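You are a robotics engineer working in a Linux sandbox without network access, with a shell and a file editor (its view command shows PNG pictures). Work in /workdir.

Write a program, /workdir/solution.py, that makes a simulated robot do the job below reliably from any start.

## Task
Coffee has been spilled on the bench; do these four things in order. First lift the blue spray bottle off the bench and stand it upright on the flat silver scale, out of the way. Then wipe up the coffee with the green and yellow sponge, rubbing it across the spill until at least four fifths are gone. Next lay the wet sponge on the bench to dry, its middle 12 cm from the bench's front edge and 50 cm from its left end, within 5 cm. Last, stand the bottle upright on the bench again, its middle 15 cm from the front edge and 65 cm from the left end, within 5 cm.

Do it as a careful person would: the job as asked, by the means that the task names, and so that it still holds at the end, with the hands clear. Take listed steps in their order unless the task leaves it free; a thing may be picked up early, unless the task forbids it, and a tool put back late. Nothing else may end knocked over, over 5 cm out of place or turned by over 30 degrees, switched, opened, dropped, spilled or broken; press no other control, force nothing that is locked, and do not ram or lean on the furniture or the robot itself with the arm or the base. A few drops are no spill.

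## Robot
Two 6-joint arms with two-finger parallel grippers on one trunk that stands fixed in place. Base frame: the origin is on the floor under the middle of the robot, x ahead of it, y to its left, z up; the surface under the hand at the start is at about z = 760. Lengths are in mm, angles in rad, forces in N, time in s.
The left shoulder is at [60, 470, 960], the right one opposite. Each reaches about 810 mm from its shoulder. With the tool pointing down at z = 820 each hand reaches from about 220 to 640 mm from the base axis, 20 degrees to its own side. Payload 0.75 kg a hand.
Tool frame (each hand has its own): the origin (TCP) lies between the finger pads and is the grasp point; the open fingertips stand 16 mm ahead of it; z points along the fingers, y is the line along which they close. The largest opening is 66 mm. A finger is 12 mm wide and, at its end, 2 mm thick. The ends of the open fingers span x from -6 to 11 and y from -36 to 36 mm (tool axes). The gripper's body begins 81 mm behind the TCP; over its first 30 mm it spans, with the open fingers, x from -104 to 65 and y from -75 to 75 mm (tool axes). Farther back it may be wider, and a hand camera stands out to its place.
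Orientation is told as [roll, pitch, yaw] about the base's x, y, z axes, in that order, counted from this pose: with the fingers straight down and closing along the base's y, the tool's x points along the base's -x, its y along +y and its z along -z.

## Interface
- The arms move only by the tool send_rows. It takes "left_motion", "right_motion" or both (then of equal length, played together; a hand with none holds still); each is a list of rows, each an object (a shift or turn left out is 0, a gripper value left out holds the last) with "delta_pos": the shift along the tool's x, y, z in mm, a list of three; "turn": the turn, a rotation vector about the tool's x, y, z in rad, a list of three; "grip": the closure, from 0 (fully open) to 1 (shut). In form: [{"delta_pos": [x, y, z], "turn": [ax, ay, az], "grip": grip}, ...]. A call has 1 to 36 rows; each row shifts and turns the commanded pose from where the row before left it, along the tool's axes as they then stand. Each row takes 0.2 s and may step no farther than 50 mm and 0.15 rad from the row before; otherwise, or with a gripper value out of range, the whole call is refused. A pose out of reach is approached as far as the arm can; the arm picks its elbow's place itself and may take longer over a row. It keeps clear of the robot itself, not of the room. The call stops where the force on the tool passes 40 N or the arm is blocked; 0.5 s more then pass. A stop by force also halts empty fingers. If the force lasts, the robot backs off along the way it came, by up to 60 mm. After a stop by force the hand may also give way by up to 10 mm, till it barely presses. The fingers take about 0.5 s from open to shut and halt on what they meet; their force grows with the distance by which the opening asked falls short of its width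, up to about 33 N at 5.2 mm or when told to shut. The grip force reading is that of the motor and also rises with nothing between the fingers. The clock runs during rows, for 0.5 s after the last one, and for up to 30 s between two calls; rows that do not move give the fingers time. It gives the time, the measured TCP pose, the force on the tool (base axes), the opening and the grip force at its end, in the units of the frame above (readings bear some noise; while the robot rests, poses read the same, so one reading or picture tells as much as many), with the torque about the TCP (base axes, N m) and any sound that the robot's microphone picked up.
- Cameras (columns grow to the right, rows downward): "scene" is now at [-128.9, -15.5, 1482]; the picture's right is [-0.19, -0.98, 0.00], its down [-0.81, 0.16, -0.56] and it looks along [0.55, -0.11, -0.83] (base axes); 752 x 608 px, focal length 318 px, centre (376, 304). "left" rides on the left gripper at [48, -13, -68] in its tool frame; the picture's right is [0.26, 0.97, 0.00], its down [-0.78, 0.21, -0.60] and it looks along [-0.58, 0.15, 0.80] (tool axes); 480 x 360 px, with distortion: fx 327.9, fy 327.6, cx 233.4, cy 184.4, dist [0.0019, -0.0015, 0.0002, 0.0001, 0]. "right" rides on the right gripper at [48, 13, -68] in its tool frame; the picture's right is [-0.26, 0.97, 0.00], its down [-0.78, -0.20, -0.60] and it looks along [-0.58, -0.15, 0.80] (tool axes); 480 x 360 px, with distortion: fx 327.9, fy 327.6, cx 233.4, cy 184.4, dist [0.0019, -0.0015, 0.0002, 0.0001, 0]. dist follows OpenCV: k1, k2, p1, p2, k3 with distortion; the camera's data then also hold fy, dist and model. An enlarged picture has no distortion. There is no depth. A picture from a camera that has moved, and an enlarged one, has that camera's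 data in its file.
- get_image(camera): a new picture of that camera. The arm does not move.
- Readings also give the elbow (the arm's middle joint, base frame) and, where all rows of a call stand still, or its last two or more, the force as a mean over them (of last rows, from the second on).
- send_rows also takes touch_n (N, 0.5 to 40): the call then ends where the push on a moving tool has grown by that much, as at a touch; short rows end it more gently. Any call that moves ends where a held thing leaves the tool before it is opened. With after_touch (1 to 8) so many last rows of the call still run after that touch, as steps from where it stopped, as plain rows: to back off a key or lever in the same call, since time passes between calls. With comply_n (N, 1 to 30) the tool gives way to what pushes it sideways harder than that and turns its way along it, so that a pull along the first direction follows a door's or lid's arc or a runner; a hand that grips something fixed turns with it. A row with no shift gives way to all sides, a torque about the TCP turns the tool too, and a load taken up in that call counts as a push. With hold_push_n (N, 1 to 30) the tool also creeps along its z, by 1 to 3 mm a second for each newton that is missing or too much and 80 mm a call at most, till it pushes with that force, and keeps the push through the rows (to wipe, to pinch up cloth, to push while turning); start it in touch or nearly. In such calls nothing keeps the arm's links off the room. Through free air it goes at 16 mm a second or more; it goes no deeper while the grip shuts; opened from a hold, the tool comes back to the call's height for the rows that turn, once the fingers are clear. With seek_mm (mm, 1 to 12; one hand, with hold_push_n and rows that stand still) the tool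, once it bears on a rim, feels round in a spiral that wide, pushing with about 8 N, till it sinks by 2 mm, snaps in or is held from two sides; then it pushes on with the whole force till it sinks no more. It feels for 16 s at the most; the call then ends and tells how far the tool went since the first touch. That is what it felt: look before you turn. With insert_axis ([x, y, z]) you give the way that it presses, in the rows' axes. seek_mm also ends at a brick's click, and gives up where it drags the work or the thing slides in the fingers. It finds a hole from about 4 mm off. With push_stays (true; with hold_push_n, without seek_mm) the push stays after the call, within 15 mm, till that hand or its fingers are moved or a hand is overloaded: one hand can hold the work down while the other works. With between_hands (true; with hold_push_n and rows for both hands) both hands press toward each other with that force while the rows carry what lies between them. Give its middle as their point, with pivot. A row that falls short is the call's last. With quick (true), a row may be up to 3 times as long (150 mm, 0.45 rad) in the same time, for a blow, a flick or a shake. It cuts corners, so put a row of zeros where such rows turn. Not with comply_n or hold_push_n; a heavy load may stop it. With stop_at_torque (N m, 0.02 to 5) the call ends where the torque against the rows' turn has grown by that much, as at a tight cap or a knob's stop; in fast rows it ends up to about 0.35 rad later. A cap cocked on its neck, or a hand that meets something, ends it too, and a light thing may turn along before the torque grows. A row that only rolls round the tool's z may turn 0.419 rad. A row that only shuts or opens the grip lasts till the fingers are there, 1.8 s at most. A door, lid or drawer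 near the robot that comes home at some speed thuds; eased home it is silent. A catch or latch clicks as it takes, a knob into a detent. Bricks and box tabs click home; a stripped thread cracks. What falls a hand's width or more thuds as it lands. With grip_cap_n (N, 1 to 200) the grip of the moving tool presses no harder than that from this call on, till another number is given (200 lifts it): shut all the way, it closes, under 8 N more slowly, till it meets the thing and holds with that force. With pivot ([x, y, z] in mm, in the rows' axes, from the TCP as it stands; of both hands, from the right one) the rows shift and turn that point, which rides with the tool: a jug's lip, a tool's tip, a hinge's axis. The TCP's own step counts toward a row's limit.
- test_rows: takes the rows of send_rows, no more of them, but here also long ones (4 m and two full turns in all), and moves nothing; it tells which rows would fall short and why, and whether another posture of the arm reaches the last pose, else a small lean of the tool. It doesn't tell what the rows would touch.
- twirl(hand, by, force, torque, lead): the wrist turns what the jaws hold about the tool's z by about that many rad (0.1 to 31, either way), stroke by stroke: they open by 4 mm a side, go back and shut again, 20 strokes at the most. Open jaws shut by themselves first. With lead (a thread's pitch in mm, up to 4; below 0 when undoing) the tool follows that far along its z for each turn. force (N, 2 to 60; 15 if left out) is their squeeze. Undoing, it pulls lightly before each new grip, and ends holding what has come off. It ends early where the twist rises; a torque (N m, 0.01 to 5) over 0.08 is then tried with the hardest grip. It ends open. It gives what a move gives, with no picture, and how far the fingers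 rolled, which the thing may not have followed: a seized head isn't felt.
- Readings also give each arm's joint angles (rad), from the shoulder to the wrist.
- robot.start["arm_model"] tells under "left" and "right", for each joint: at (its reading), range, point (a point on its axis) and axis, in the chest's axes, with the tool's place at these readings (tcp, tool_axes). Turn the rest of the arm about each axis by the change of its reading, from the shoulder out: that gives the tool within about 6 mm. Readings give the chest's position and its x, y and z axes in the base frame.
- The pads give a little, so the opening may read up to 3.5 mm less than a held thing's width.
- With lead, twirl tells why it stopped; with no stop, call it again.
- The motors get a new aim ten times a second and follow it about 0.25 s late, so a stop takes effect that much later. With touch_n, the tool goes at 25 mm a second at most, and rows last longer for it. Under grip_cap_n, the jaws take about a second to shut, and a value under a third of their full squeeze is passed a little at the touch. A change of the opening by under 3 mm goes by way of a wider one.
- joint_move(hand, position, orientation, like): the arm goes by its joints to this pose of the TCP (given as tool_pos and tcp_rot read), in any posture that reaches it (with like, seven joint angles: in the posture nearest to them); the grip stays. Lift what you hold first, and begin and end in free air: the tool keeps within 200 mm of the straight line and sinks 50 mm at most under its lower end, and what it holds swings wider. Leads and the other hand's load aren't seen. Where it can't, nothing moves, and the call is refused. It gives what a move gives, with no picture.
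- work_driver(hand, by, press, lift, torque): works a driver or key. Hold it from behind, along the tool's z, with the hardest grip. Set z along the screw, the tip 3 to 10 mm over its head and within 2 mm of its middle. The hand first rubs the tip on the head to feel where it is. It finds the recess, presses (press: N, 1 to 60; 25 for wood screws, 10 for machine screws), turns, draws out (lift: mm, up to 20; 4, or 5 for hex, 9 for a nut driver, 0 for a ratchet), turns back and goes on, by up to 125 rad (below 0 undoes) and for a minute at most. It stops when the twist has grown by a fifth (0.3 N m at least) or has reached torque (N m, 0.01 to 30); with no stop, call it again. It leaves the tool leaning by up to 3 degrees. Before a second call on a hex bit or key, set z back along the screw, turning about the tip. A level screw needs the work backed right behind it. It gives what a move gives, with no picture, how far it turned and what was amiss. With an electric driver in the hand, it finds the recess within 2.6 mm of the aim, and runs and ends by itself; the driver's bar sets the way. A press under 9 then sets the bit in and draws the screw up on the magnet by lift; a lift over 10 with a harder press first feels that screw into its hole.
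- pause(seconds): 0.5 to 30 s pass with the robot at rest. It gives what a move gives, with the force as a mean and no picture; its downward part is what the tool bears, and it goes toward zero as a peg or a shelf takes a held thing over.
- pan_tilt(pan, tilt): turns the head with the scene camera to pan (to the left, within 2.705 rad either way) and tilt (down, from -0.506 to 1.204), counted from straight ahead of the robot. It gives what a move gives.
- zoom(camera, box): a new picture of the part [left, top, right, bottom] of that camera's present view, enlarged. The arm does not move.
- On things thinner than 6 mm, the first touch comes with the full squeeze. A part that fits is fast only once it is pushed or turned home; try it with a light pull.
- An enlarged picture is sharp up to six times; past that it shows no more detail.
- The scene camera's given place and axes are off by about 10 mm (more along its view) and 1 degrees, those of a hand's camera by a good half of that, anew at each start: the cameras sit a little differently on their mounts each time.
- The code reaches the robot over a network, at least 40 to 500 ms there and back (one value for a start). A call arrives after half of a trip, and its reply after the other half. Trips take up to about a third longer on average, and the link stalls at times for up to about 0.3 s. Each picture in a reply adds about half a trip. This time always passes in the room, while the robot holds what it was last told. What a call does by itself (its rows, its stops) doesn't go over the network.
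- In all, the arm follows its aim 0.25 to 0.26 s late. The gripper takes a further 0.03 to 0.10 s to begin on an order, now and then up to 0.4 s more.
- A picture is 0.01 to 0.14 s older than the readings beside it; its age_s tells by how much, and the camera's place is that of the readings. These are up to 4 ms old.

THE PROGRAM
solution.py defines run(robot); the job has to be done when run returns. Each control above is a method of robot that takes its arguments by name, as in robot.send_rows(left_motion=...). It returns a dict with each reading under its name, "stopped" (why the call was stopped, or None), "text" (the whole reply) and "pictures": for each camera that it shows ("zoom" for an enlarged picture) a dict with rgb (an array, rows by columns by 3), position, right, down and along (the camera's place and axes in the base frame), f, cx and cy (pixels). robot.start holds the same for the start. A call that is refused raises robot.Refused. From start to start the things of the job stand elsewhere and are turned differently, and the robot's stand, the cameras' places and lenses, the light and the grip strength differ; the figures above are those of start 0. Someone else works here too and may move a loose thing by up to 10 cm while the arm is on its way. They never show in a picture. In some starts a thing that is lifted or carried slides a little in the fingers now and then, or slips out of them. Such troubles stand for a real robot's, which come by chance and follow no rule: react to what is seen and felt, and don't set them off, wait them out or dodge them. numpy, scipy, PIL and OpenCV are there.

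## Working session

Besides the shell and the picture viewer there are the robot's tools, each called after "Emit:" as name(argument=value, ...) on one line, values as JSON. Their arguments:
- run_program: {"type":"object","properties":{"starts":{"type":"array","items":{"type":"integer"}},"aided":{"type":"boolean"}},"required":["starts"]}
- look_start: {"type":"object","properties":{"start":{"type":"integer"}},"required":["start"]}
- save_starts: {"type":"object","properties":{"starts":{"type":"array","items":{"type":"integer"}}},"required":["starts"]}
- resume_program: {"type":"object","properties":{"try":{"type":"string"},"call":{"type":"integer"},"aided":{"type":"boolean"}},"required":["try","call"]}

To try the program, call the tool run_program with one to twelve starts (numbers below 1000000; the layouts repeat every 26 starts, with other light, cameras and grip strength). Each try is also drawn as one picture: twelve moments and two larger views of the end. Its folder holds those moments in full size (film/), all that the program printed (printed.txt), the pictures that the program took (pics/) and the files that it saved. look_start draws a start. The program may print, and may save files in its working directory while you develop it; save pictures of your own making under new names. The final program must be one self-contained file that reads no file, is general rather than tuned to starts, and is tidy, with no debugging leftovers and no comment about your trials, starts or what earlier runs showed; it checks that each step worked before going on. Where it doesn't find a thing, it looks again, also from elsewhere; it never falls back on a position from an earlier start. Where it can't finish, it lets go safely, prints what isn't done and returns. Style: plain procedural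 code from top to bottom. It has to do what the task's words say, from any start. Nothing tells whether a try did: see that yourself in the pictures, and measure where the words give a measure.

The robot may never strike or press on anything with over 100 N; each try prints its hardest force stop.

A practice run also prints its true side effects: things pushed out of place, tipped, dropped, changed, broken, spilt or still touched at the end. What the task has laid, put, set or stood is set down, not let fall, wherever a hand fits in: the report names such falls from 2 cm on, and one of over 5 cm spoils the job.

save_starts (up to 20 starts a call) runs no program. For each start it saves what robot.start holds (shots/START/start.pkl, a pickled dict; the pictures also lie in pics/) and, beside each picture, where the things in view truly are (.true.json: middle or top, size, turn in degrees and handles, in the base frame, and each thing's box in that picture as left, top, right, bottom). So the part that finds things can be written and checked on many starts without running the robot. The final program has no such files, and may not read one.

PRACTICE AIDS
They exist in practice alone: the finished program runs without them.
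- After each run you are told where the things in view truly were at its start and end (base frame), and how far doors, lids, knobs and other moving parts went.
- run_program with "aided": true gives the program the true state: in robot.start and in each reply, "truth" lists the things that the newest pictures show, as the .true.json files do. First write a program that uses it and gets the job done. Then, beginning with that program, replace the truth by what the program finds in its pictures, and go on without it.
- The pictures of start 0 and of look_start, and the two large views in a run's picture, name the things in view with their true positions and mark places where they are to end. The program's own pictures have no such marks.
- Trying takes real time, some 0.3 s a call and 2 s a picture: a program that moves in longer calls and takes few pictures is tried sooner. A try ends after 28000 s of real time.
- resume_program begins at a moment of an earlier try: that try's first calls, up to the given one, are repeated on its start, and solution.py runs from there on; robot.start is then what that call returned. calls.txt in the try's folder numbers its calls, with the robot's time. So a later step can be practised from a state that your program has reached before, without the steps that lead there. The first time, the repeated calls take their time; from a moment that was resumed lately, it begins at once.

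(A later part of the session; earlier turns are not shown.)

```bash
cd /workdir && cat src/e_task.py
```

```text
# ---------------------------------------------------------------- planning a grip

def awkwardness(hand, pos, rot, thing, lifting):
    """The arm's strain, plus the bottle's weight far out on the arm, or a sponge arm's nearness to the scale."""
    if thing is BOTTLE:
        excess = (np.linalg.norm((pos - SHOULDER[hand])[:2]) - (610 if lifting else 645)) / 30
    else:
        wrist = SHOULDER[hand] + wrist_from_shoulder(hand, pos, rot)
        arm = np.r_[np.linspace(pos, wrist, 3), np.linspace(wrist, SHOULDER[hand], 12)]
        excess = (170 - np.linalg.norm((arm - known["scale"][0])[:, :2], axis=1).min()) / 40
    return strain(hand, pos, rot) + max(excess, 0) ** 2


def plan_grip(thing, pos, rot, destinations, finals=np.radians(np.arange(-180, 180, 15))):
    """The easiest way to grip the thing across its y axis and carry it to the destinations.

    Gives its cost, the hand, the tool's turn from the thing (0 or pi), its lean and its heading at the destinations.
    """
    best = (np.inf,)
    height = BENCH_Z + thing["carried at"]
    for hand, flip, lean in itertools.product(SHOULDER, (0.0, np.pi), np.linspace(0, thing["most lean"], 9)):
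        heading = heading_of(rot[:, 0]) + flip
        start = np.r_[pos[:2], height], attitude(heading, lean)
        first, lean_cost = awkwardness(hand, *start, thing, True), 0.6 * lean / thing["most lean"]
        if abs(wrap(heading - outward(hand, pos))) > np.radians(110) or first + lean_cost > best[0]:
            continue
        for final in finals[abs(wrap(finals - outward(hand, destinations[0]))) < np.pi / 2]:
            ends = [(np.r_[place[:2], height], attitude(final, lean)) for place in destinations]
            way = [awkwardness(hand, *between(start, end, share), thing, False) for end in ends for share in (0.3, 0.7, 1.0)]
            turning = 0.07 * abs(wrap(final - heading)) + 0.03 * abs(wrap(final - outward(hand, destinations[0])))
            best = min(best, (max(first, *way) + lean_cost + turning, hand, flip, lean, final))
    return best


def grip_pose(pos, rot, grip, flip, lean):
    """The point at which the thing is held, and the tool's rotation then."""
    return pos + tilt_of(rot).T @ rot @ grip, rot @ attitude(flip, lean)


def put_back(robot, hand):
    """Sets down what the fingers still hold, where it was last on the bench or the scale."""
    if "rest" in known and 8 < readings[hand + "_opening"] < 63:
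        pos, rot = tool_pose(hand)
        move(robot, hand, np.r_[known["rest"][:2], pos[2]], rot, 10.0)
        lower_till_borne(robot, hand, 120)


def let_go(robot):
    """Sets down whatever a hand holds, opens it and parks it."""
    for hand in SHOULDER:
        if np.linalg.norm(tool_pose(hand)[0] - PARK[hand]) > 30:
            for action in (put_back, release, park):
                try:
                    action(robot, hand)
                except (RuntimeError, robot.Refused) as trouble:
                    print(f"While letting go: {trouble}")
    known.pop("rest", None)
    known.pop("sponge grip", None)


# ---------------------------------------------------------------- the bottle

def bottle_viewpoint(hand, pos, grip_heading):
    """A tool pose, short of the bottle and over its top, from which the hand camera sees all of it."""
    headings = outward(hand, pos) + np.radians(np.arange(-60, 61, 10))
    views = [(pos + about_z(heading) @ (-150, 0, 262), attitude(heading, np.radians(18))) for heading in headings]
    costs = [strain(hand, *view) + 0.2 * abs(wrap(heading - grip_heading)) for view, heading in zip(views, headings)]
    return views[np.argmin(costs)]


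def take_bottle(robot, hand, seen, flip, lean):
    """Grips the flat sides of the bottle's head; gives the bottle's pose as the scene camera then has it."""
    travel(robot, hand, *bottle_viewpoint(hand, seen[0], heading_of(seen[1][:, 0]) + flip))
    pos, rot = measure(robot, hand, BOTTLE, *seen, FROM_AFAR)
    tcp, tool = grip_pose(pos, rot, BOTTLE_GRIP, flip, lean)
    near = tcp + tool @ (35, 0, -55 - 30 * np.sin(lean))
    if near[2] < pos[2] + 245:
        move(robot, hand, np.r_[near[:2], pos[2] + 262], tool, 25.0)
    move(robot, hand, near, tool, 20.0)
    pos, rot = measure(robot, hand, BOTTLE, pos, rot, FROM_NEAR)
    tcp, tool = grip_pose(pos, rot, BOTTLE_GRIP, flip, lean)
    move(robot, hand, tcp, tool, 12.0, within=4.0)
    if not 19 < set_grip(robot, hand, 1.0, grip_cap_n=200) < 29:
        raise RuntimeError("the fingers missed the bottle's head")
    known["rest"] = tool_pose(hand)[0]
    guess = np.r_[(pos - known["biases"][-1])[:2], seen[0][2]], tilt_of(rot).T @ rot
    seen = sight_bottle(robot, *guess, GRIPPED) or (seen[0], guess[1])
    known["biases"].append(pos - seen[0])
    return seen


def bottle_in_hand(robot, hand, held, standing):
    """The pose of the bottle that stood at `standing` when the tool, at the pose `held`, took it."""
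    if readings[hand + "_opening"] < 15:
        raise RuntimeError("the bottle slipped out of the fingers")
    pos, rot = tool_pose(hand)
    turn = about_z(Rotation.from_matrix(rot @ held[1].T).as_rotvec()[2])
    expected = standing[0] + pos - held[0], turn @ standing[1]
    return sight_bottle(robot, *expected, HANGING) or expected


def carry_bottle(robot, seen, place, plan):
    """Takes the bottle and stands it on the place (both as the scene camera has them)."""
    if plan[0] == np.inf:
        raise RuntimeError("neither arm reaches the bottle")
    _, hand, flip, lean, final = plan
    standing = take_bottle(robot, hand, seen, flip, lean)
    held = tool_pose(hand)
    rise = BENCH_Z + CARRY_HEIGHT - standing[0][2]
    move(robot, hand, held[0] + 12 * UP, held[1], 10.0)
    move(robot, hand, held[0] + rise * UP, held[1], 10.0, within=5.0)
    if bottle_in_hand(robot, hand, held, standing)[0][2] < BENCH_Z + CARRY_HEIGHT - 16:
        raise RuntimeError("the bottle slid in the fingers")

    tool = about_z(wrap(final - heading_of(standing[1][:, 0]) - flip)) @ held[1]
    move(robot, hand, held[0] + np.r_[(place - standing[0])[:2], rise], tool, 20.0)
    known["rest"] = tool_pose(hand)[0]
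    pos, rot = bottle_in_hand(robot, hand, held, standing)
    if rot[2, 2] < np.cos(0.12):
        tcp, tool = tool_pose(hand)
        move(robot, hand, tcp + max(place[2] + 20 - pos[2], 0) * UP, tilt_of(rot).T @ tool, 10.0)
        pos, rot = bottle_in_hand(robot, hand, held, standing)
    tcp, tool = tool_pose(hand)
    move(robot, hand, tcp + place + 8 * UP - pos, tool, 8.0)
    lower_till_borne(robot, hand, 70)
    del known["rest"]
    release(robot, hand)
    park(robot, hand)


# ---------------------------------------------------------------- the sponge

# The sponge is as wide as the open fingers, so they roll in: one goes down beside it and nudges it
# till the other clears its far side. Each line is roll, shift across and height over the final pose.
ROLL_IN = ((0.28, 7.5, 42), (0.28, 7.5, 22), (0.28, -2.5, 22), (0.0, -7.0, 12), (0.0, -8.0, 0))


def roll_in(robot, hand, tips, tool):
    """Brings the open fingers down round the sponge, the one nearer the shoulder first; gives how far it was nudged."""
    side = tool[:, 1] * np.sign(tool[:, 1] @ (SHOULDER[hand] - tips))
    for roll, across, height in ROLL_IN:
        rolled = Rotation.from_rotvec(roll * np.cross(UP, side)).as_matrix() @ tool
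        pos = tips + across * side + height * UP - rolled @ FINGERTIPS
        move(robot, hand, pos, rolled, 10.0 if height > 30 else 5.0, within=3.0)
    return across * side


def take_sponge(robot, destinations):
    """Grips the sponge across its width and lifts it.

    Notes the hand, the TCP's offset from the lying sponge as the scene camera has it, and the rotation to work with.
    """
    seen = find_sponge(robot)
    plan = plan_grip(SPONGE, *seen, destinations)
    if plan[0] == np.inf:
        raise RuntimeError("neither arm reaches the sponge")
    _, hand, flip, lean, final = plan
    tips, tool = grip_pose(seen[0] + known["biases"][-1], seen[1], SPONGE_GRIP, flip, lean)
    travel(robot, hand, tips + tool @ (25, 0, -130), tool)
    pos, rot = measure(robot, hand, SPONGE, *seen, FROM_AFAR)
    bias = pos - seen[0]
    known["biases"].append(bias)
    if np.linalg.norm(known["biases"][:-1] - bias, axis=1).min() > 22:
        raise RuntimeError("the sponge is not where it was seen")

    tips, tool = grip_pose(pos, rot, SPONGE_GRIP, flip, lean)
    move(robot, hand, tips + 50 * UP + tool @ (12, 0, -25), tool, 15.0)
    pos, rot = measure(robot, hand, SPONGE, pos, rot, FROM_NEAR)
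    tips, tool = grip_pose(pos, rot, SPONGE_GRIP, flip, lean)
    pos, rot = measure(robot, hand, SPONGE, pos + roll_in(robot, hand, tips, tool), rot, FROM_NEAR)
    if abs((grip_pose(pos, rot, SPONGE_GRIP, flip, lean)[0] - tool_pose(hand)[0]) @ tool[:, 1]) > 4:
        raise RuntimeError("the fingers are not round the sponge")

    set_grip(robot, hand, 1.0, grip_cap_n=7)
    held, tool = tool_pose(hand)
    known["rest"] = held
    known["sponge grip"] = hand, held - np.r_[(pos - bias)[:2], BENCH_Z], about_z(wrap(final - heading_of(rot[:, 0]) - flip)) @ tool
    move(robot, hand, held + SPONGE_LIFT * UP, tool, 12.0)
    check_sponge(hand)


def check_sponge(hand):
    if not 34 < readings[hand + "_opening"] < 63:
        raise RuntimeError("the sponge is not properly in the fingers")


def move_sponge(robot, place, height, step):
    """Moves the held sponge to this height over a place on the bench."""
    hand, offset, tool = known["sponge grip"]
    move(robot, hand, place + offset + height * UP, tool, step)
    known["rest"] = tool_pose(hand)[0]
    check_sponge(hand)


def strokes_over(patch):
    """Places for the sponge's middle that rub it to and fro across the whole patch."""
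    low, high = np.percentile(patch, (1, 99), axis=0)
    along = (high - low)[0] / 2 + 8
    aside = max((high - low)[1] / 2 - 24, 4)
    corners = [(1, 1), (-1, 1), (1, 0), (-1, -1), (1, -1), (-1, 0), (0, 0)]
    return [(low + high) / 2 + (x * along, y * aside, 0) for x, y in corners]


# ---------------------------------------------------------------- the four steps
# Each looks first. It gives True if its work is seen to be done, and else does it and gives False.

def bottle_to_scale(robot):
    known["scale"] = middle, rot = find_scale(robot)
    pan = middle + PAN_BEHIND_MIDDLE * rot[:, 0]
    seen = find_bottle(robot)
    if np.linalg.norm(seen[0] - pan) < 30:
        return True
    # If one arm is hard put to go all the way, the bottle is first stood beside the scale, within easy reach of both.
    beside = np.r_[pan[:2], BENCH_Z] + rot @ (15, np.copysign(SCALE_HALF[1] + 63, seen[0][1] - pan[1]), 0)
    direct = plan_grip(BOTTLE, *seen, [pan])
    first_leg = plan_grip(BOTTLE, *seen, [beside], np.radians([-90, 90]))
    if first_leg[0] + 0.5 < direct[0] and np.linalg.norm(seen[0] - beside) > 15:
        carry_bottle(robot, seen, beside, first_leg)
    else:
        carry_bottle(robot, seen, pan, direct)
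    return False


def wipe_spill(robot):
    if "spill" not in known:
        known["spill"], known["wipes"] = find_spill(robot), 0
    spill, aside = known["spill"], bench_place(*SPONGE_PLACE)
    coffee = coffee_left(robot, spill)
    if known["wipes"] and len(coffee) < 0.06 * len(spill):
        return True
    strokes = strokes_over(coffee if known["wipes"] else spill)
    if "sponge grip" not in known:
        take_sponge(robot, [spill.mean(axis=0), strokes[1], strokes[4], aside])
    press = min(3 + 2.5 * known["wipes"], 9)
    move_sponge(robot, strokes[0], SPONGE_LIFT, 25.0)
    move_sponge(robot, strokes[0], -press, 6.0)
    for place in strokes[1:]:
        move_sponge(robot, place, -press, 14.0)
    known["wipes"] += 1
    move_sponge(robot, strokes[-1], SPONGE_LIFT, 10.0)
    move_sponge(robot, aside + (0, 20, 0), SPONGE_LIFT, 25.0)
    return False


def lay_sponge(robot):
    place = bench_place(*SPONGE_PLACE)
    if "sponge grip" not in known:
        if np.linalg.norm(find_sponge(robot)[0] - place) < 28:
            return True
        take_sponge(robot, [place])
    move_sponge(robot, place, SPONGE_LIFT, 25.0)
    move_sponge(robot, place, -1, 6.0)
    hand = known.pop("sponge grip")[0]
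    del known["rest"]
    release(robot, hand)
    park(robot, hand)
    return False


def bottle_to_bench(robot):
    place = bench_place(*BOTTLE_PLACE)
    seen = find_bottle(robot)
    if np.linalg.norm(seen[0] - place) < 25:
        return True
    carry_bottle(robot, seen, place, plan_grip(BOTTLE, *seen, [place]))
    return False


def survey(robot):
    for hand in SHOULDER:
        park(robot, hand)
    known["bench"] = find_bench(robot)
    return True


STEPS = (
    ("find the bench", survey),
    ("stand the bottle on the scale", bottle_to_scale),
    ("wipe up the coffee", wipe_spill),
    ("lay the sponge in its place", lay_sponge),
    ("stand the bottle in its place", bottle_to_bench),
)


def complete(robot, step):
    """Repeats a step till it is seen to be done; after any trouble the hands let go and it starts afresh."""
    for _ in range(8):
        try:
            if step(robot):
                return True
        except (RuntimeError, robot.Refused) as trouble:
            print(f"Starting afresh, as {trouble}")
            let_go(robot)
    return False


def run(robot):
    readings.update(robot.start)
    known.clear()
    known.update(arms=robot.start["arm_model"], biases=[np.zeros(3)])
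    for number, (_, step) in enumerate(STEPS):
        if not complete(robot, step):
            let_go(robot)
            print("Not done: " + "; ".join(name for name, _ in STEPS[number:]))
            return
    print("All four steps are done.")
```

```bash
cd /workdir && cat src/b_vision.py
```

```text
# ---------------------------------------------------------------- geometry

def about_z(angle):
    return Rotation.from_euler("z", angle).as_matrix()


def heading_of(vector):
    return float(np.arctan2(vector[1], vector[0]))


def wrap(angle):
    return (angle + np.pi) % (2 * np.pi) - np.pi


def camera_axes(pic):
    return np.array([pic["right"], pic["down"], pic["along"]]).T


def to_pixels(pic, in_camera):
    depth = np.maximum(in_camera[..., 2:], 5.0)
    return (pic["cx"], pic["cy"]) + pic["f"] * in_camera[..., :2] / depth


def project(pic, points):
    return to_pixels(pic, (np.asarray(points, float) - pic["position"]) @ camera_axes(pic))


def grid(x_range, y_range, step, z):
    """Points of a level plane; rows run along x, columns along y."""
    x, y = np.meshgrid(np.arange(*x_range, step), np.arange(*y_range, step), indexing="ij")
    return np.dstack([x, y, np.full(x.shape, z)])


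def sample(pic, image, points):
    """Values of an image of this picture where the points (rows by columns by 3) show."""
    pixels = project(pic, points).astype(np.float32)
    return cv2.remap(image, pixels[..., 0], pixels[..., 1], cv2.INTER_LINEAR)


# ---------------------------------------------------------------- colours and shapes

def ramp(value, zero, one):
    return np.clip((value - zero) / (one - zero), 0, 1)


def colour_maps(pic):
    """How strongly each pixel has each colour of interest, from 0 to 1."""
    if "colours" not in pic:
        smooth = cv2.GaussianBlur(pic["rgb"].astype(np.float32) / 255, (0, 0), 0.7)
        hue, sat, val = cv2.split(cv2.cvtColor(smooth, cv2.COLOR_RGB2HSV))
        lit = ramp(val, 0.04, 0.09)
        blue = ramp(hue, 195, 205) * ramp(hue, 255, 240) * ramp(sat, 0.35, 0.65) * lit
        green = ramp(hue, 70, 95) * ramp(hue, 185, 170) * ramp(sat, 0.11, 0.22) * lit
        pic["colours"] = {
            "orange": ramp(hue, 8, 16) * ramp(hue, 48, 42) * ramp(sat, 0.55, 0.8) * ramp(val, 0.08, 0.16),
            "yellow": ramp(hue, 24, 34) * ramp(hue, 95, 70) * ramp(sat, 0.4, 0.6) * lit,
            "brown": ramp(hue, 2, 10) * ramp(hue, 50, 42) * ramp(sat, 0.45, 0.7) * lit,
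            "green": green,
            "blue": blue,
            "blue or green": np.minimum(blue + green, 1),
            "saturation": sat,
            "log": np.log(smooth.mean(axis=2) + 0.03),
        }
    return pic["colours"]


def oval(half_x, half_y, z, power=1.0):
    angle = np.linspace(0, 2 * np.pi, 20, endpoint=False)
    unit = np.c_[np.cos(angle), np.sin(angle)]
    return np.c_[np.sign(unit) * abs(unit) ** power * (half_x, half_y), np.full(len(angle), z)]


def slab(outline_xz, half_y):
    return np.array([[x, y, z] for x, z in outline_xz for y in (-half_y, half_y)], float)


def rounded_block(half, radius, z_low, z_high):
    angle = np.radians(np.arange(7.5, 360, 15))
    unit = np.c_[np.cos(angle), np.sin(angle)]
    outline = np.sign(unit) * (half - radius) + unit * radius
    return np.array([[x, y, z] for x, y in outline for z in (z_low, z_high)])


# Each thing is a set of convex parts with their share of two colours. Its origin is the middle of
# its underside and z points up; x points along the bottle's nozzle and along the sponge's length.
BOTTLE = {
    "name": "bottle",
    "carried at": BOTTLE_GRIP[2] + CARRY_HEIGHT,
    "most lean": np.radians(76),
    "colours": ("orange", "blue or green"),
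    "weights": (1.0, 0.5),
    "yaws": np.radians(np.arange(0, 360, 30)),
    "parts": [
        ((0, 1), np.r_[oval(41, 26, 4, 0.8), oval(41, 26, 15, 0.8)]),
        ((0, 0.85), np.r_[oval(41, 26, 15, 0.8), oval(41, 26, 57, 0.8)]),
        ((0, 0), np.r_[oval(41, 27, 15, 0.8)[12:19], oval(41, 27, 57, 0.8)[12:19]]),
        ((0, 0.95), np.r_[oval(41, 26, 57, 0.8), oval(41, 26, 86, 0.8)]),
        ((0, 1), np.r_[oval(41, 26, 86, 0.8), oval(27, 19, 115), oval(12, 12, 142)]),
        ((0, 1), np.r_[oval(12, 12, 142), oval(12, 12, 164)]),
        ((1, 0), np.r_[oval(16, 16, 164), oval(16, 16, 183)]),
        ((1, 0), np.r_[oval(10, 10, 183), oval(10, 10, 196)]),
        ((0, 0), slab([(-38, 194), (0, 194), (45, 203), (45, 224), (-27, 225)], 11.6)),
        ((0, 0), slab([(-41, 186), (-35, 186), (-18, 194), (-27, 225)], 11.6)),
        ((1, 0), slab([(45, 206), (58, 206), (58, 221), (45, 221)], 7.5)),
        ((1, 0), slab([(32, 203), (38, 203), (46.7, 176.5), (40.7, 176.5)], 6.4)),
        ((1, 0), slab([(39.6, 156), (43.8, 156), (46.7, 176.5), (40.7, 176.5)], 6.4)),
    ],
}
SPONGE = {
    "name": "sponge",
    "carried at": 40.0,
    "most lean": np.radians(40),
    "colours": ("green", "yellow"),
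    "weights": (1.0, 0.5),
    "yaws": np.radians(np.arange(0, 180, 30)),
    "parts": [
        ((0, 1), rounded_block(SPONGE_HALF, 8, 0, 25)),
        ((1, 0), rounded_block(SPONGE_HALF - 0.5, 8, 25, SPONGE_HEIGHT - 0.5)),
    ],
}
# How far off a first guess at a pose may be: shifts along x, y and z, tilts about x and y, and yaw.
STANDING = (40, 40, 0, 0, 0, 1.0)
GRIPPED = (30, 30, 0, 0, 0, 0.03)
HANGING = (4, 4, 25, 0.15, 0.15, 0.1)
FROM_AFAR = (30, 30, 4, 0.05, 0.05, 0.1)
FROM_NEAR = (15, 15, 4, 0.04, 0.04, 0.05)


# ---------------------------------------------------------------- fitting a shape to a picture

def outlines(pic, thing, pos, rot):
    """The parts' outlines in the picture with their colours, farthest first."""
    axes = camera_axes(pic)
    parts = [(colour, (points @ rot.T + pos - pic["position"]) @ axes) for colour, points in thing["parts"]]
    parts.sort(key=lambda part: -np.linalg.norm(part[1], axis=1).min())
    return [(colour, cv2.convexHull(to_pixels(pic, points).astype(np.float32))[:, 0]) for colour, points in parts]


def cut_window(pic, thing, pos, rot, size):
    """The colour maps around the thing, scaled so that it spans about `size` pixels."""
    corners = np.vstack([outline for _, outline in outlines(pic, thing, pos, rot)])
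    limit = np.array(pic["rgb"].shape[1::-1])
    low, high = np.clip(corners.min(axis=0), 0, limit), np.clip(corners.max(axis=0), 0, limit)
    span = max((high - low).max(), 20.0)
    low = np.clip(low - 0.35 * span, 0, limit - 8).astype(int)
    high = np.clip(high + 0.35 * span, low + 8, limit).astype(int)
    shape = np.maximum((high - low) * size / span, 4).astype(int)
    maps = colour_maps(pic)
    layers = [maps[name] for name in thing["colours"]] + [pic.get("unhidden", np.ones_like(maps["log"]))]
    cut = cv2.resize(np.dstack(layers)[low[1]:high[1], low[0]:high[0]], tuple(shape), interpolation=cv2.INTER_AREA)
    return {"low": low, "scale": shape / (high - low), "seen": cut[..., :2], "unhidden": cut[..., 2:]}


def draw(pic, thing, pos, rot, window):
    """The colour maps that the thing would give in the window."""
    rows, columns = window["seen"].shape[:2]
    canvas = np.zeros((3 * rows, 3 * columns, 3), np.uint8)
    for colour, outline in outlines(pic, thing, pos, rot):
        corners = (outline + 0.5 - window["low"]) * 3 * window["scale"] - 0.5
        cv2.fillConvexPoly(canvas, np.round(16 * corners).astype(np.int32), (255 * colour[0], 255 * colour[1], 0), 8, 4)
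    return cv2.resize(canvas, (columns, rows), interpolation=cv2.INTER_AREA)[..., :2].astype(np.float32) / 255


def nudged(pos, rot, change, pivot):
    """The pose shifted by change[:3], turned about its z by change[5] and tilted about the pivot by change[3:5]."""
    tilt = Rotation.from_rotvec(np.r_[change[3:5], 0]).as_matrix()
    return pivot + tilt @ (pos + change[:3] - pivot), tilt @ rot @ about_z(change[5])


def refine(pic, thing, pos, rot, spread, sizes, rounds=8):
    """The pose near the given one that fits the picture best, found by Gauss-Newton steps in ever finer windows.

    `spread` tells how far off each number of nudged() is likely to be; 0 keeps that number as it is.
    """
    spread = np.array(spread, float)
    pivot = pic.get("pivot", pos)
    change = np.zeros(6)
    for size in sizes:
        window = cut_window(pic, thing, *nudged(pos, rot, change, pivot), size)
        pixel = np.linalg.norm(pos - pic["position"]) / (pic["f"] * window["scale"][0])
        blur = max(1.0, 55 / size)
        weight = window["unhidden"] * np.float32(thing["weights"]) * np.float32(pixel * np.sqrt(1.4 * blur / size))
        steps = np.diag(np.repeat([0.7, 0.014], 3) * pixel)[spread > 0]

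        def misfit(trial):
            drawn = draw(pic, thing, *nudged(pos, rot, trial, pivot), window)
            return np.r_[cv2.GaussianBlur((drawn - window["seen"]) * weight, (0, 0), blur).ravel(), trial / (spread + 1e-9)]

        error = misfit(change)
        for _ in range(rounds):
            slopes = np.array([misfit(change + step) - misfit(change - step) for step in steps]) / 2
            stride = -np.linalg.solve(slopes @ slopes.T, slopes @ error) @ steps
            trials = [(misfit(change + share * stride), share) for share in (2.0, 1.0, 0.4)]
            better, share = min(trials, key=lambda trial: trial[0] @ trial[0])
            if better @ better > 0.9999 * (error @ error):
                break
            change, error = change + share * stride, better
    return nudged(pos, rot, change, pivot)


def agreement(pic, thing, pos, rot):
    """For each of the thing's two colours, the share of its expected area that shows that colour."""
    window = cut_window(pic, thing, pos, rot, 100)
    drawn = draw(pic, thing, pos, rot, window) * window["unhidden"]
    return np.minimum(drawn, window["seen"]).sum(axis=(0, 1)) / (drawn.sum(axis=(0, 1)) + 10)


def fit_standing(pic, thing, pos):
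    """Pose of a thing that stands level at the height of pos, somewhere near it, at any yaw."""
    fits = [refine(pic, thing, pos, about_z(yaw), STANDING, (36,), 5) for yaw in thing["yaws"]]
    fits.sort(key=lambda fit: -agreement(pic, thing, *fit) @ thing["weights"])
    fits = [refine(pic, thing, *fit, STANDING, (110,)) for fit in fits[:3]]
    return max(fits, key=lambda fit: agreement(pic, thing, *fit) @ thing["weights"])


def peaks(score, points, count, apart):
    """The places of the highest scores, some way apart."""
    score, found = score.copy(), []
    while len(found) < count and score.max() > 0.1:
        found.append(points[np.unravel_index(score.argmax(), score.shape)])
        score[np.linalg.norm(points - found[-1], axis=2) < apart] = 0
    return found


def bottle_candidates(pic):
    """Places where something blue stands up under something orange."""
    maps = colour_maps(pic)
    points = grid((200, 640), (-480, 480), 5.0, BENCH_Z)
    blue = np.mean([sample(pic, maps["blue"], points + z * UP) for z in range(90, 151, 10)], axis=0)
    orange = cv2.blur(cv2.dilate(sample(pic, maps["orange"], points + 178 * UP), np.ones((5, 5))), (7, 7))
    return peaks(cv2.blur(blue, (5, 3)) * (0.2 + 0.8 * orange), points, 4, 60)


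def sponge_candidates(pic):
    """Places of sponge-sized green patches, nearer ones first."""
    maps = colour_maps(pic)
    points = grid((200, 660), (-480, 560), 5.0, BENCH_Z)
    green = cv2.blur(sample(pic, maps["green"], points + SPONGE_HEIGHT * UP), (13, 13))
    return peaks(green * (1 - points[..., 0] / 1200), points, 4, 70)


# ---------------------------------------------------------------- bench, scale, spill and fingers in a picture

def innermost_edge(pic, start, outward, length, width):
    """The first long, straight step from light to dark on the way outward from start, at bench height.

    Gives the middle of that line and its turn from square to `outward`, or None.
    """
    maps = colour_maps(pic)
    usable = cv2.erode(np.float32(maps["blue"] < 0.15), np.ones((5, 5)))
    points = grid((0, width), (-length / 2, length / 2), 2.0, 0.0)
    turns = np.arange(-0.12, 0.121, 0.004)
    scores = []
    for turn in turns:
        sheared = points - points[..., 1:2] * (np.tan(turn), 0, 0)
        placed = sheared @ about_z(outward).T + start
        view, valid = sample(pic, maps["log"], placed), sample(pic, usable, placed) > 0.99
        scores.append((np.clip(view[:-3] - view[3:], -0.15, 0.15) * valid[:-3] * valid[3:]).mean(axis=1))
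    scores = np.array(scores)
    best = cv2.GaussianBlur(scores, (3, 3), 0).max(axis=0)
    strong = np.flatnonzero(best > max(0.6 * best.max(), 0.045))
    if len(strong) == 0:
        return None
    row = strong[0] + best[strong[0]:strong[0] + 6].argmax()
    turn = turns[cv2.GaussianBlur(scores, (3, 3), 0)[:, row].argmax()]
    return start + about_z(outward) @ (points[row, 0, 0] + 3, 0, 0), turn


def bench_edges(pic):
    """A point of the bench's front edge, a point of its left end and the heading square to the front edge."""
    front = innermost_edge(pic, np.array([420.0, 50.0, BENCH_Z]), np.pi, 800, 300)
    if front is None:
        return None
    point, heading = front
    end = innermost_edge(pic, point + about_z(heading) @ (250, 250, 0), heading + np.pi / 2, 480, 650)
    return None if end is None else (point, end[0], heading)


def scale_outline(pic, heading, around, radius):
    """Middle, yaw and clearness of the scale within `radius` of a place.

    It is a light, uncoloured rectangle with dark figures and a dark button near its front.
    """
    maps = colour_maps(pic)
    points = grid((-radius - 120, radius + 120), (-radius - 100, radius + 100), 2.5, 0.0)
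    half_x, half_y = np.round(SCALE_HALF / 2.5).astype(int)
    best = (-1.0, None, None)
    for yaw in heading + np.radians(np.arange(-44, 45, 2)):
        placed = points @ about_z(yaw).T + around
        view = sample(pic, maps["log"], placed)
        along_x = np.roll(view, -1, 0) - np.roll(view, 1, 0)
        along_y = np.roll(view, -1, 1) - np.roll(view, 1, 1)
        sides = []
        for sign in (1, -1):
            across = cv2.dilate(cv2.blur(np.clip(sign * along_x, -0.1, 0.25), (2 * half_y - 11, 1)), np.ones((3, 1)))
            lengthwise = cv2.dilate(cv2.blur(np.clip(sign * along_y, -0.1, 0.25), (1, 2 * half_x - 11)), np.ones((1, 3)))
            sides += [np.roll(across, sign * half_x, 0), np.roll(lengthwise, sign * half_y, 1)]
        specks = cv2.morphologyEx(view, cv2.MORPH_BLACKHAT, np.ones((11, 11)))
        specks = ramp(cv2.blur(np.minimum(specks, 0.5), (7, 5)), 0.05, 0.25)
        marks = np.minimum(*(np.roll(specks, np.round(-mark / 2.5).astype(int), (0, 1)) for mark in SCALE_MARKS))
        coloured = cv2.blur(sample(pic, maps["blue or green"], placed), (2 * half_y, 2 * half_x))
        score = cv2.GaussianBlur(np.mean(sides, axis=0) / 0.25 + 0.25 * marks - ramp(coloured, 0.25, 0.5), (0, 0), 0.8)
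        score[(np.linalg.norm(points, axis=2) > radius) | (placed[..., 0] < 260) | (placed[..., 0] > 560)] = -1
        index = np.unravel_index(score.argmax(), score.shape)
        if score[index] > best[0]:
            best = (float(score[index]), placed[index], yaw)
    return best[1], best[2], best[0]


def brown_patches(pic, points):
    """Mask, on a grid of bench points, of the brown patches with their glints filled in."""
    brown = np.uint8(sample(pic, colour_maps(pic)["brown"], points) > 0.5)
    contours, _ = cv2.findContours(brown, cv2.RETR_EXTERNAL, cv2.CHAIN_APPROX_SIMPLE)
    return cv2.drawContours(brown, contours, -1, 1, cv2.FILLED)


def finger_score(pics, offsets, gap):
    """How well the fingers' outline lies on dark-to-light edges if the camera sits off by each offset."""
    share = np.linspace(0.1, 0.9, 14)[:, None]
    starts, ends = [], []
    for side, (first, second) in itertools.product((1, -1), ((0, 1), (2, 3), (2, 3), (3, 4))):
        a, b = FINGER_OUTLINE[[first, second][::side]] * (1, side, 1)
        starts.append(a + (b - a) * share)
        ends.append(a + (b - a) * (share + 0.01))
    total = 0.0
    for pic in pics:
        here, ahead = (project(pic, np.vstack(points) - offsets[:, None]) for points in (starts, ends))
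        along = (ahead - here) / np.linalg.norm(ahead - here, axis=-1, keepdims=True)
        inward = gap * along[..., ::-1] * (1, -1)
        outer, inner = (map_coordinates(pic["level"], np.moveaxis(at[..., ::-1], -1, 0), order=1, mode="nearest")
                        for at in (here - inward, here + inward))
        total = total + np.tanh((outer - inner) / 4).mean(axis=-1)
    return total / len(pics)


def mount_offset(pics):
    """How far a hand camera sits from its stated place, from pictures (in the tool frame) of the open fingers."""
    across = np.arange(-18, 18.1, 1.5)
    offsets = np.array(list(itertools.product(across, across, np.arange(-16, 17, 4.0)))) @ camera_axes(pics[0]).T
    first = offsets[finger_score(pics, offsets, 3.5).argmax()]
    for gap in (3.0, 1.5):
        first = minimize(lambda offset: -finger_score(pics, offset[None], gap)[0], first, method="Nelder-Mead",
                         options={"initial_simplex": first + np.eye(4, 3, -1), "xatol": 0.03, "fatol": 1e-4}).x
    return first
```

```bash
cd /workdir && cat src/d_look.py src/z_debug.py
```

```text
# ---------------------------------------------------------------- looking

HEAD_POSES = ((0.15, 0.95), (0.5, 0.85), (-0.25, 0.9))


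def scene_pictures(robot):
    """Whole pictures of the bench, one head pose after another for as long as they are asked for."""
    for pan, tilt in HEAD_POSES:
        if abs(np.subtract(readings["head pan, tilt"], (pan, tilt))).max() > 0.03:
            readings.update(robot.pan_tilt(pan=pan, tilt=tilt))
        known["scene"] = robot.get_image(camera="scene")["pictures"]["scene"]
        yield known["scene"]


def zoom_on(robot, point, radius):
    """An enlarged picture of what lies within `radius` of the point."""
    pic = known["scene"]
    half = pic["f"] * radius / ((point - pic["position"]) @ pic["along"])
    limit = np.array(pic["rgb"].shape[1::-1])
    middle = np.clip(project(pic, point), half, limit - half)
    box = np.clip(np.r_[middle - half, middle + half], 0, np.r_[limit, limit])
    return robot.zoom(camera="scene", box=[int(value) for value in box])["pictures"]["zoom"]


def find_bench(robot):
    """The bench's front left corner and its axes: away from the front edge, and to the left."""
    for pic in scene_pictures(robot):
        edges = bench_edges(pic)
        if edges is not None:
            front, end, heading = edges
            axes = about_z(heading)
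            return front + axes[:, 1] * ((end - front) @ axes[:, 1]), axes
    raise RuntimeError("the bench's edges were not found")


def bench_place(from_front, from_left):
    corner, axes = known["bench"]
    return corner + axes @ (from_front, -from_left, 0)


def find_scale(robot):
    """The pose of the middle of the scale's top; once it is known, only its surroundings are searched."""
    around, radius = (known["scale"][0], 120) if "scale" in known else (np.array([400.0, 0.0, SCALE_TOP_Z]), 450)
    for pic in scene_pictures(robot):
        middle, yaw, clearness = scale_outline(pic, heading_of(known["bench"][1][:, 0]), around, radius)
        if clearness > 0.65:
            return middle, about_z(yaw)
    raise RuntimeError("the scale was not found")


def on_scale(pos, margin=0.0):
    middle, rot = known["scale"]
    return bool((abs((pos - middle) @ rot)[:2] < SCALE_HALF - margin).all())


def find_bottle(robot):
    """The pose of the standing bottle, as the scene camera has it."""
    for pic in scene_pictures(robot):
        for place in bottle_candidates(pic):
            close = zoom_on(robot, place + 120 * UP, 170)
            pos, rot = fit_standing(close, BOTTLE, place)
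            if on_scale(pos - (20, 0, 0), 10):
                pos, rot = fit_standing(close, BOTTLE, np.r_[pos[0] - 15, pos[1], SCALE_TOP_Z])
            if (agreement(close, BOTTLE, pos, rot) > (0.6, 0.6)).all():
                return pos, rot
    raise RuntimeError("no standing bottle was found")


def sight_bottle(robot, pos, rot, spread):
    """The pose of the bottle in the hand, near the expected one, as the scene camera has it; None if it doesn't show."""
    close = zoom_on(robot, pos + 110 * UP, 190)
    close["pivot"] = pos + rot @ BOTTLE_GRIP
    fit = refine(close, BOTTLE, pos, rot, spread, (30, 60, 120))
    return fit if agreement(close, BOTTLE, *fit)[1] > 0.5 else None


def find_sponge(robot):
    """The pose of the lying sponge, as the scene camera has it."""
    for pic in scene_pictures(robot):
        for place in sponge_candidates(pic):
            close = zoom_on(robot, place + 16 * UP, 130)
            pos, rot = fit_standing(close, SPONGE, place)
            if (agreement(close, SPONGE, pos, rot) > (0.75, 0.4)).all():
                return pos, rot
    raise RuntimeError("the sponge was not found")


def find_spill(robot):
    """Bench points, 1 mm apart, of the largest brown patch."""
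    for pic in scene_pictures(robot):
        front = bench_place(0, 600)
        points = grid((front[0], front[0] + 280), (-450, 450), 2.0, BENCH_Z)
        middle, rot = known["scale"]
        clear = (abs((points - middle) @ rot)[..., :2] > SCALE_HALF + 20).any(axis=2)
        count, labels, stats, _ = cv2.connectedComponentsWithStats(brown_patches(pic, points) * clear)
        if count > 1 and stats[1:, cv2.CC_STAT_AREA].max() > 150:
            close, points = look_at_patch(robot, points[labels == 1 + stats[1:, cv2.CC_STAT_AREA].argmax()])
            return points[brown_patches(close, points) > 0]
    raise RuntimeError("the spill was not found")


def look_at_patch(robot, patch):
    """An enlarged picture of a patch of the bench, and a grid of points that covers the patch and its surroundings."""
    low, high = patch.min(axis=0) - 15, patch.max(axis=0) + 15
    close = zoom_on(robot, patch.mean(axis=0), np.linalg.norm(high - low) / 2 + 30)
    return close, grid((low[0], high[0]), (low[1], high[1]), 1.0, BENCH_Z)


def coffee_left(robot, spill):
    """The points of the spill that don't yet look like the bare bench around it."""
    close, points = look_at_patch(robot, spill)
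    rim = np.concatenate([points[0], points[-1], points[:, 0], points[:, -1]])
    maps = colour_maps(close)
    tint, light = (sample(close, maps[name], spill[None])[0] - np.median(sample(close, maps[name], rim[None]))
                   for name in ("saturation", "log"))
    return spill[(tint > 0.17) | (light < -0.7)]


def finger_mask(pic, pos, rot):
    """1 where the open fingers leave the hand camera's view free."""
    mask = np.ones(pic["rgb"].shape[:2], np.float32)
    for side in (1, -1):
        finger = np.array([[x, side * y, 16] for x in (-3.5, 8) for y in (33, 35.5)]
                          + [[x, side * y, -45] for x in (-23, 23) for y in (36, 58)])
        outline = cv2.convexHull(project(pic, pos + finger @ rot.T).astype(np.int32))
        cv2.fillConvexPoly(mask, outline, 0)
    return cv2.erode(mask, np.ones((5, 5)))


def hand_picture(robot, hand):
    """A picture past the open fingers, with the camera's place put right by where they show in it."""
    pic = robot.get_image(camera=hand)["pictures"][hand]
    pos, rot = tool_pose(hand)
    in_tool = {name: pic[name] @ rot for name in ("right", "down", "along")}
    level = cv2.GaussianBlur(np.sqrt(pic["rgb"].max(axis=2).astype(np.float32)), (0, 0), 1)
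    views = known.setdefault(hand + " views", [])
    if len(views) < 4:
        views.append({**pic, **in_tool, "position": (pic["position"] - pos) @ rot, "level": level})
        known[hand + " mount"] = mount_offset(views)
    pic["position"] = pic["position"] + rot @ known[hand + " mount"]
    pic["unhidden"] = finger_mask(pic, pos, rot)
    pic["pivot"] = pos
    return pic


def measure(robot, hand, thing, pos, rot, spread):
    """The thing's pose near the expected one, seen from the hand, in terms of that arm's readings.

    The hand is tilted a little from its reading, so the thing seems tilted; its place is put right for that.
    """
    pic = hand_picture(robot, hand)
    tcp = pic["pivot"]
    found, rot = refine(pic, thing, tcp + tilt_of(rot) @ (pos - tcp), rot, spread, (22, 60, 130))
    shown = agreement(pic, thing, found, rot)
    found = tcp + tilt_of(rot).T @ (found - tcp)
    if shown[0] < 0.6 or rot[2, 2] < np.cos(0.2) or np.linalg.norm(found - pos) > 50:
        raise RuntimeError(f"the {thing['name']} is not where it was seen")
    return found, rot


def tilt_of(rot):
    """The least rotation that takes the vertical to this rotation's z axis."""
    axis = np.cross(UP, rot[:, 2])
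    return Rotation.from_rotvec(axis / np.sinc(np.arccos(np.clip(rot[2, 2], -1, 1)) / np.pi)).as_matrix()




# ======== debug tail
import pickle as _pk, time as _time, traceback as _tb
np.set_printoptions(precision=1, suppress=True, linewidth=200)
_log = open("log.txt", "w"); _fits = []; _truth = {}; _calls = [0]
def _p(*a):
    _print(f"[{readings.get('clock', 0):6.1f} c{_calls[0]}]", *a, file=_log, flush=True)
_print = print
def print(*a):
    _p("PRINT", *a); _print(*[str(x)[:110] for x in a])
def _fmt(v):
    if isinstance(v, np.ndarray) and v.shape == (3, 3): return f"<yaw {np.degrees(heading_of(v[:, 0])):.1f} z {np.degrees(v[:2, 2])}>"
    if isinstance(v, np.ndarray) and v.ndim == 2: return f"<{len(v)} mean {v.mean(axis=0) if len(v) else 0}>"
    if isinstance(v, (tuple, list)): return "(" + ", ".join(_fmt(x) for x in v) + ")"
    if isinstance(v, float): return f"{v:.2f}"
    if isinstance(v, dict): return "{..}"
    return str(v)
def _wrap(name, extra=None):
    if name not in globals(): return
    f = globals()[name]
    def g(*a, **k):
        try: r = f(*a, **k)
        except Exception as e:
            _p(name, "RAISED", repr(e), _keep(a, k, None) if name in ("measure", "find_bottle", "find_sponge") and _last[0] else ""); raise
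        x = extra(a, k, r) if extra else ""
        if x is not None: _p(name, "" if r is None else "-> " + _fmt(r), x)
        return r
    globals()[name] = g
def _meas(a, k, r):
    if r is None: return ""
    pos, rot = tool_pose(a[1])
    return f"d {r[0] - a[3]} in tool {(r[0] + (206 if a[2] is BOTTLE else 32) * UP - pos) @ rot}"
_agreement = agreement; _last = [None]; _lastargs = [None]
def agreement(pic, thing, pos, rot):
    r = _agreement(pic, thing, pos, rot); _last[0] = (pic, thing, pos, rot, r); return r
_refine = refine
def refine(pic, thing, pos, rot, spread, *a):
    _lastargs[0] = (pos, rot, spread); return _refine(pic, thing, pos, rot, spread, *a)
def _keep(a, k, r):
    pic, thing, pos, rot, q = _last[0]
    im = np.ascontiguousarray(pic["rgb"][:, :, ::-1])
    if "unhidden" in pic: im[..., 2] = np.maximum(im[..., 2], 70 * (1 - pic["unhidden"]))
    for c, o in outlines(pic, thing, pos, rot): cv2.polylines(im, [np.round(o * 16).astype(np.int32)], True, (255, 0, 255), 1, cv2.LINE_AA, 4)
    n = len(_fits); cv2.imwrite(f"fit_{n:02d}.jpg", im); _fits.append(0)
    t = _truth.get("glass cleaner bottle" if thing is BOTTLE else "bench sponge"); e = ""
    _pk.dump(dict(pic={x: y for x, y in pic.items() if x != "colours"}, thing=thing["name"], args=_lastargs[0], fit=(pos, rot), truth=t, readings={x: y for x, y in readings.items() if x not in ("pictures", "truth", "text")}), open(f"fit_{n:02d}.pkl", "wb"))
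    if t and r is not None: e = f"err {r[0] + (r[1] @ (8.5, 0, 112.5) if thing is BOTTLE and 'unhidden' not in pic else 8.5 * r[1][:, 0] + 112.5 * UP if thing is BOTTLE else 16 * UP) - t['centre']}" + (f" tilt {t['tilt']}" if t.get("tilt") else "")
    return f"fit{n} q {np.round(q * 100)} {e}"
for _n in ("find_bench", "find_scale", "plan_grip", "find_spill", "coffee_left", "lower_till_borne", "let_go"): _wrap(_n)
def _moved(a, k, r):
    pos, rot = tool_pose(a[1]); return f"{a[1][0]} at {pos} err {pos - a[2]} rot {np.degrees(Rotation.from_matrix(rot @ a[3].T).magnitude()):.1f} w {np.linalg.norm(wrist_from_shoulder(a[1], pos, rot)):.0f} F {np.round(readings[a[1] + '_wrist_force'])} op {readings[a[1] + '_opening']}"
_wrap("send", lambda a, k, r: None)
_wrap("set_grip", lambda a, k, r: f"{tool_pose(a[1])[0]} {readings[a[1] + '_finger_force']}"); _wrap("move", _moved); _wrap("measure", lambda a, k, r: _meas(a, k, r) + " " + _keep(a, k, r)); _wrap("find_bottle", _keep); _wrap("find_sponge", _keep)
_wrap("sight_bottle", lambda a, k, r: ("" if r is None else f"d {r[0] - a[1]} ") + _keep(a, k, r))
class _Spy:
    def __init__(s, r): s.r = r
    def __getattr__(s, n):
        v = getattr(s.r, n)
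        if n in ("start", "Refused"): return v
        def g(**k):
            _calls[0] += 1
            r = v(**k)
            for t in r.get("truth") or []: _truth[t["name"]] = t
            return r
        return g
_run = run
def run(robot):
    try: _run(_Spy(robot))
    except Exception: _p(_tb.format_exc()); _print("CRASH")
```

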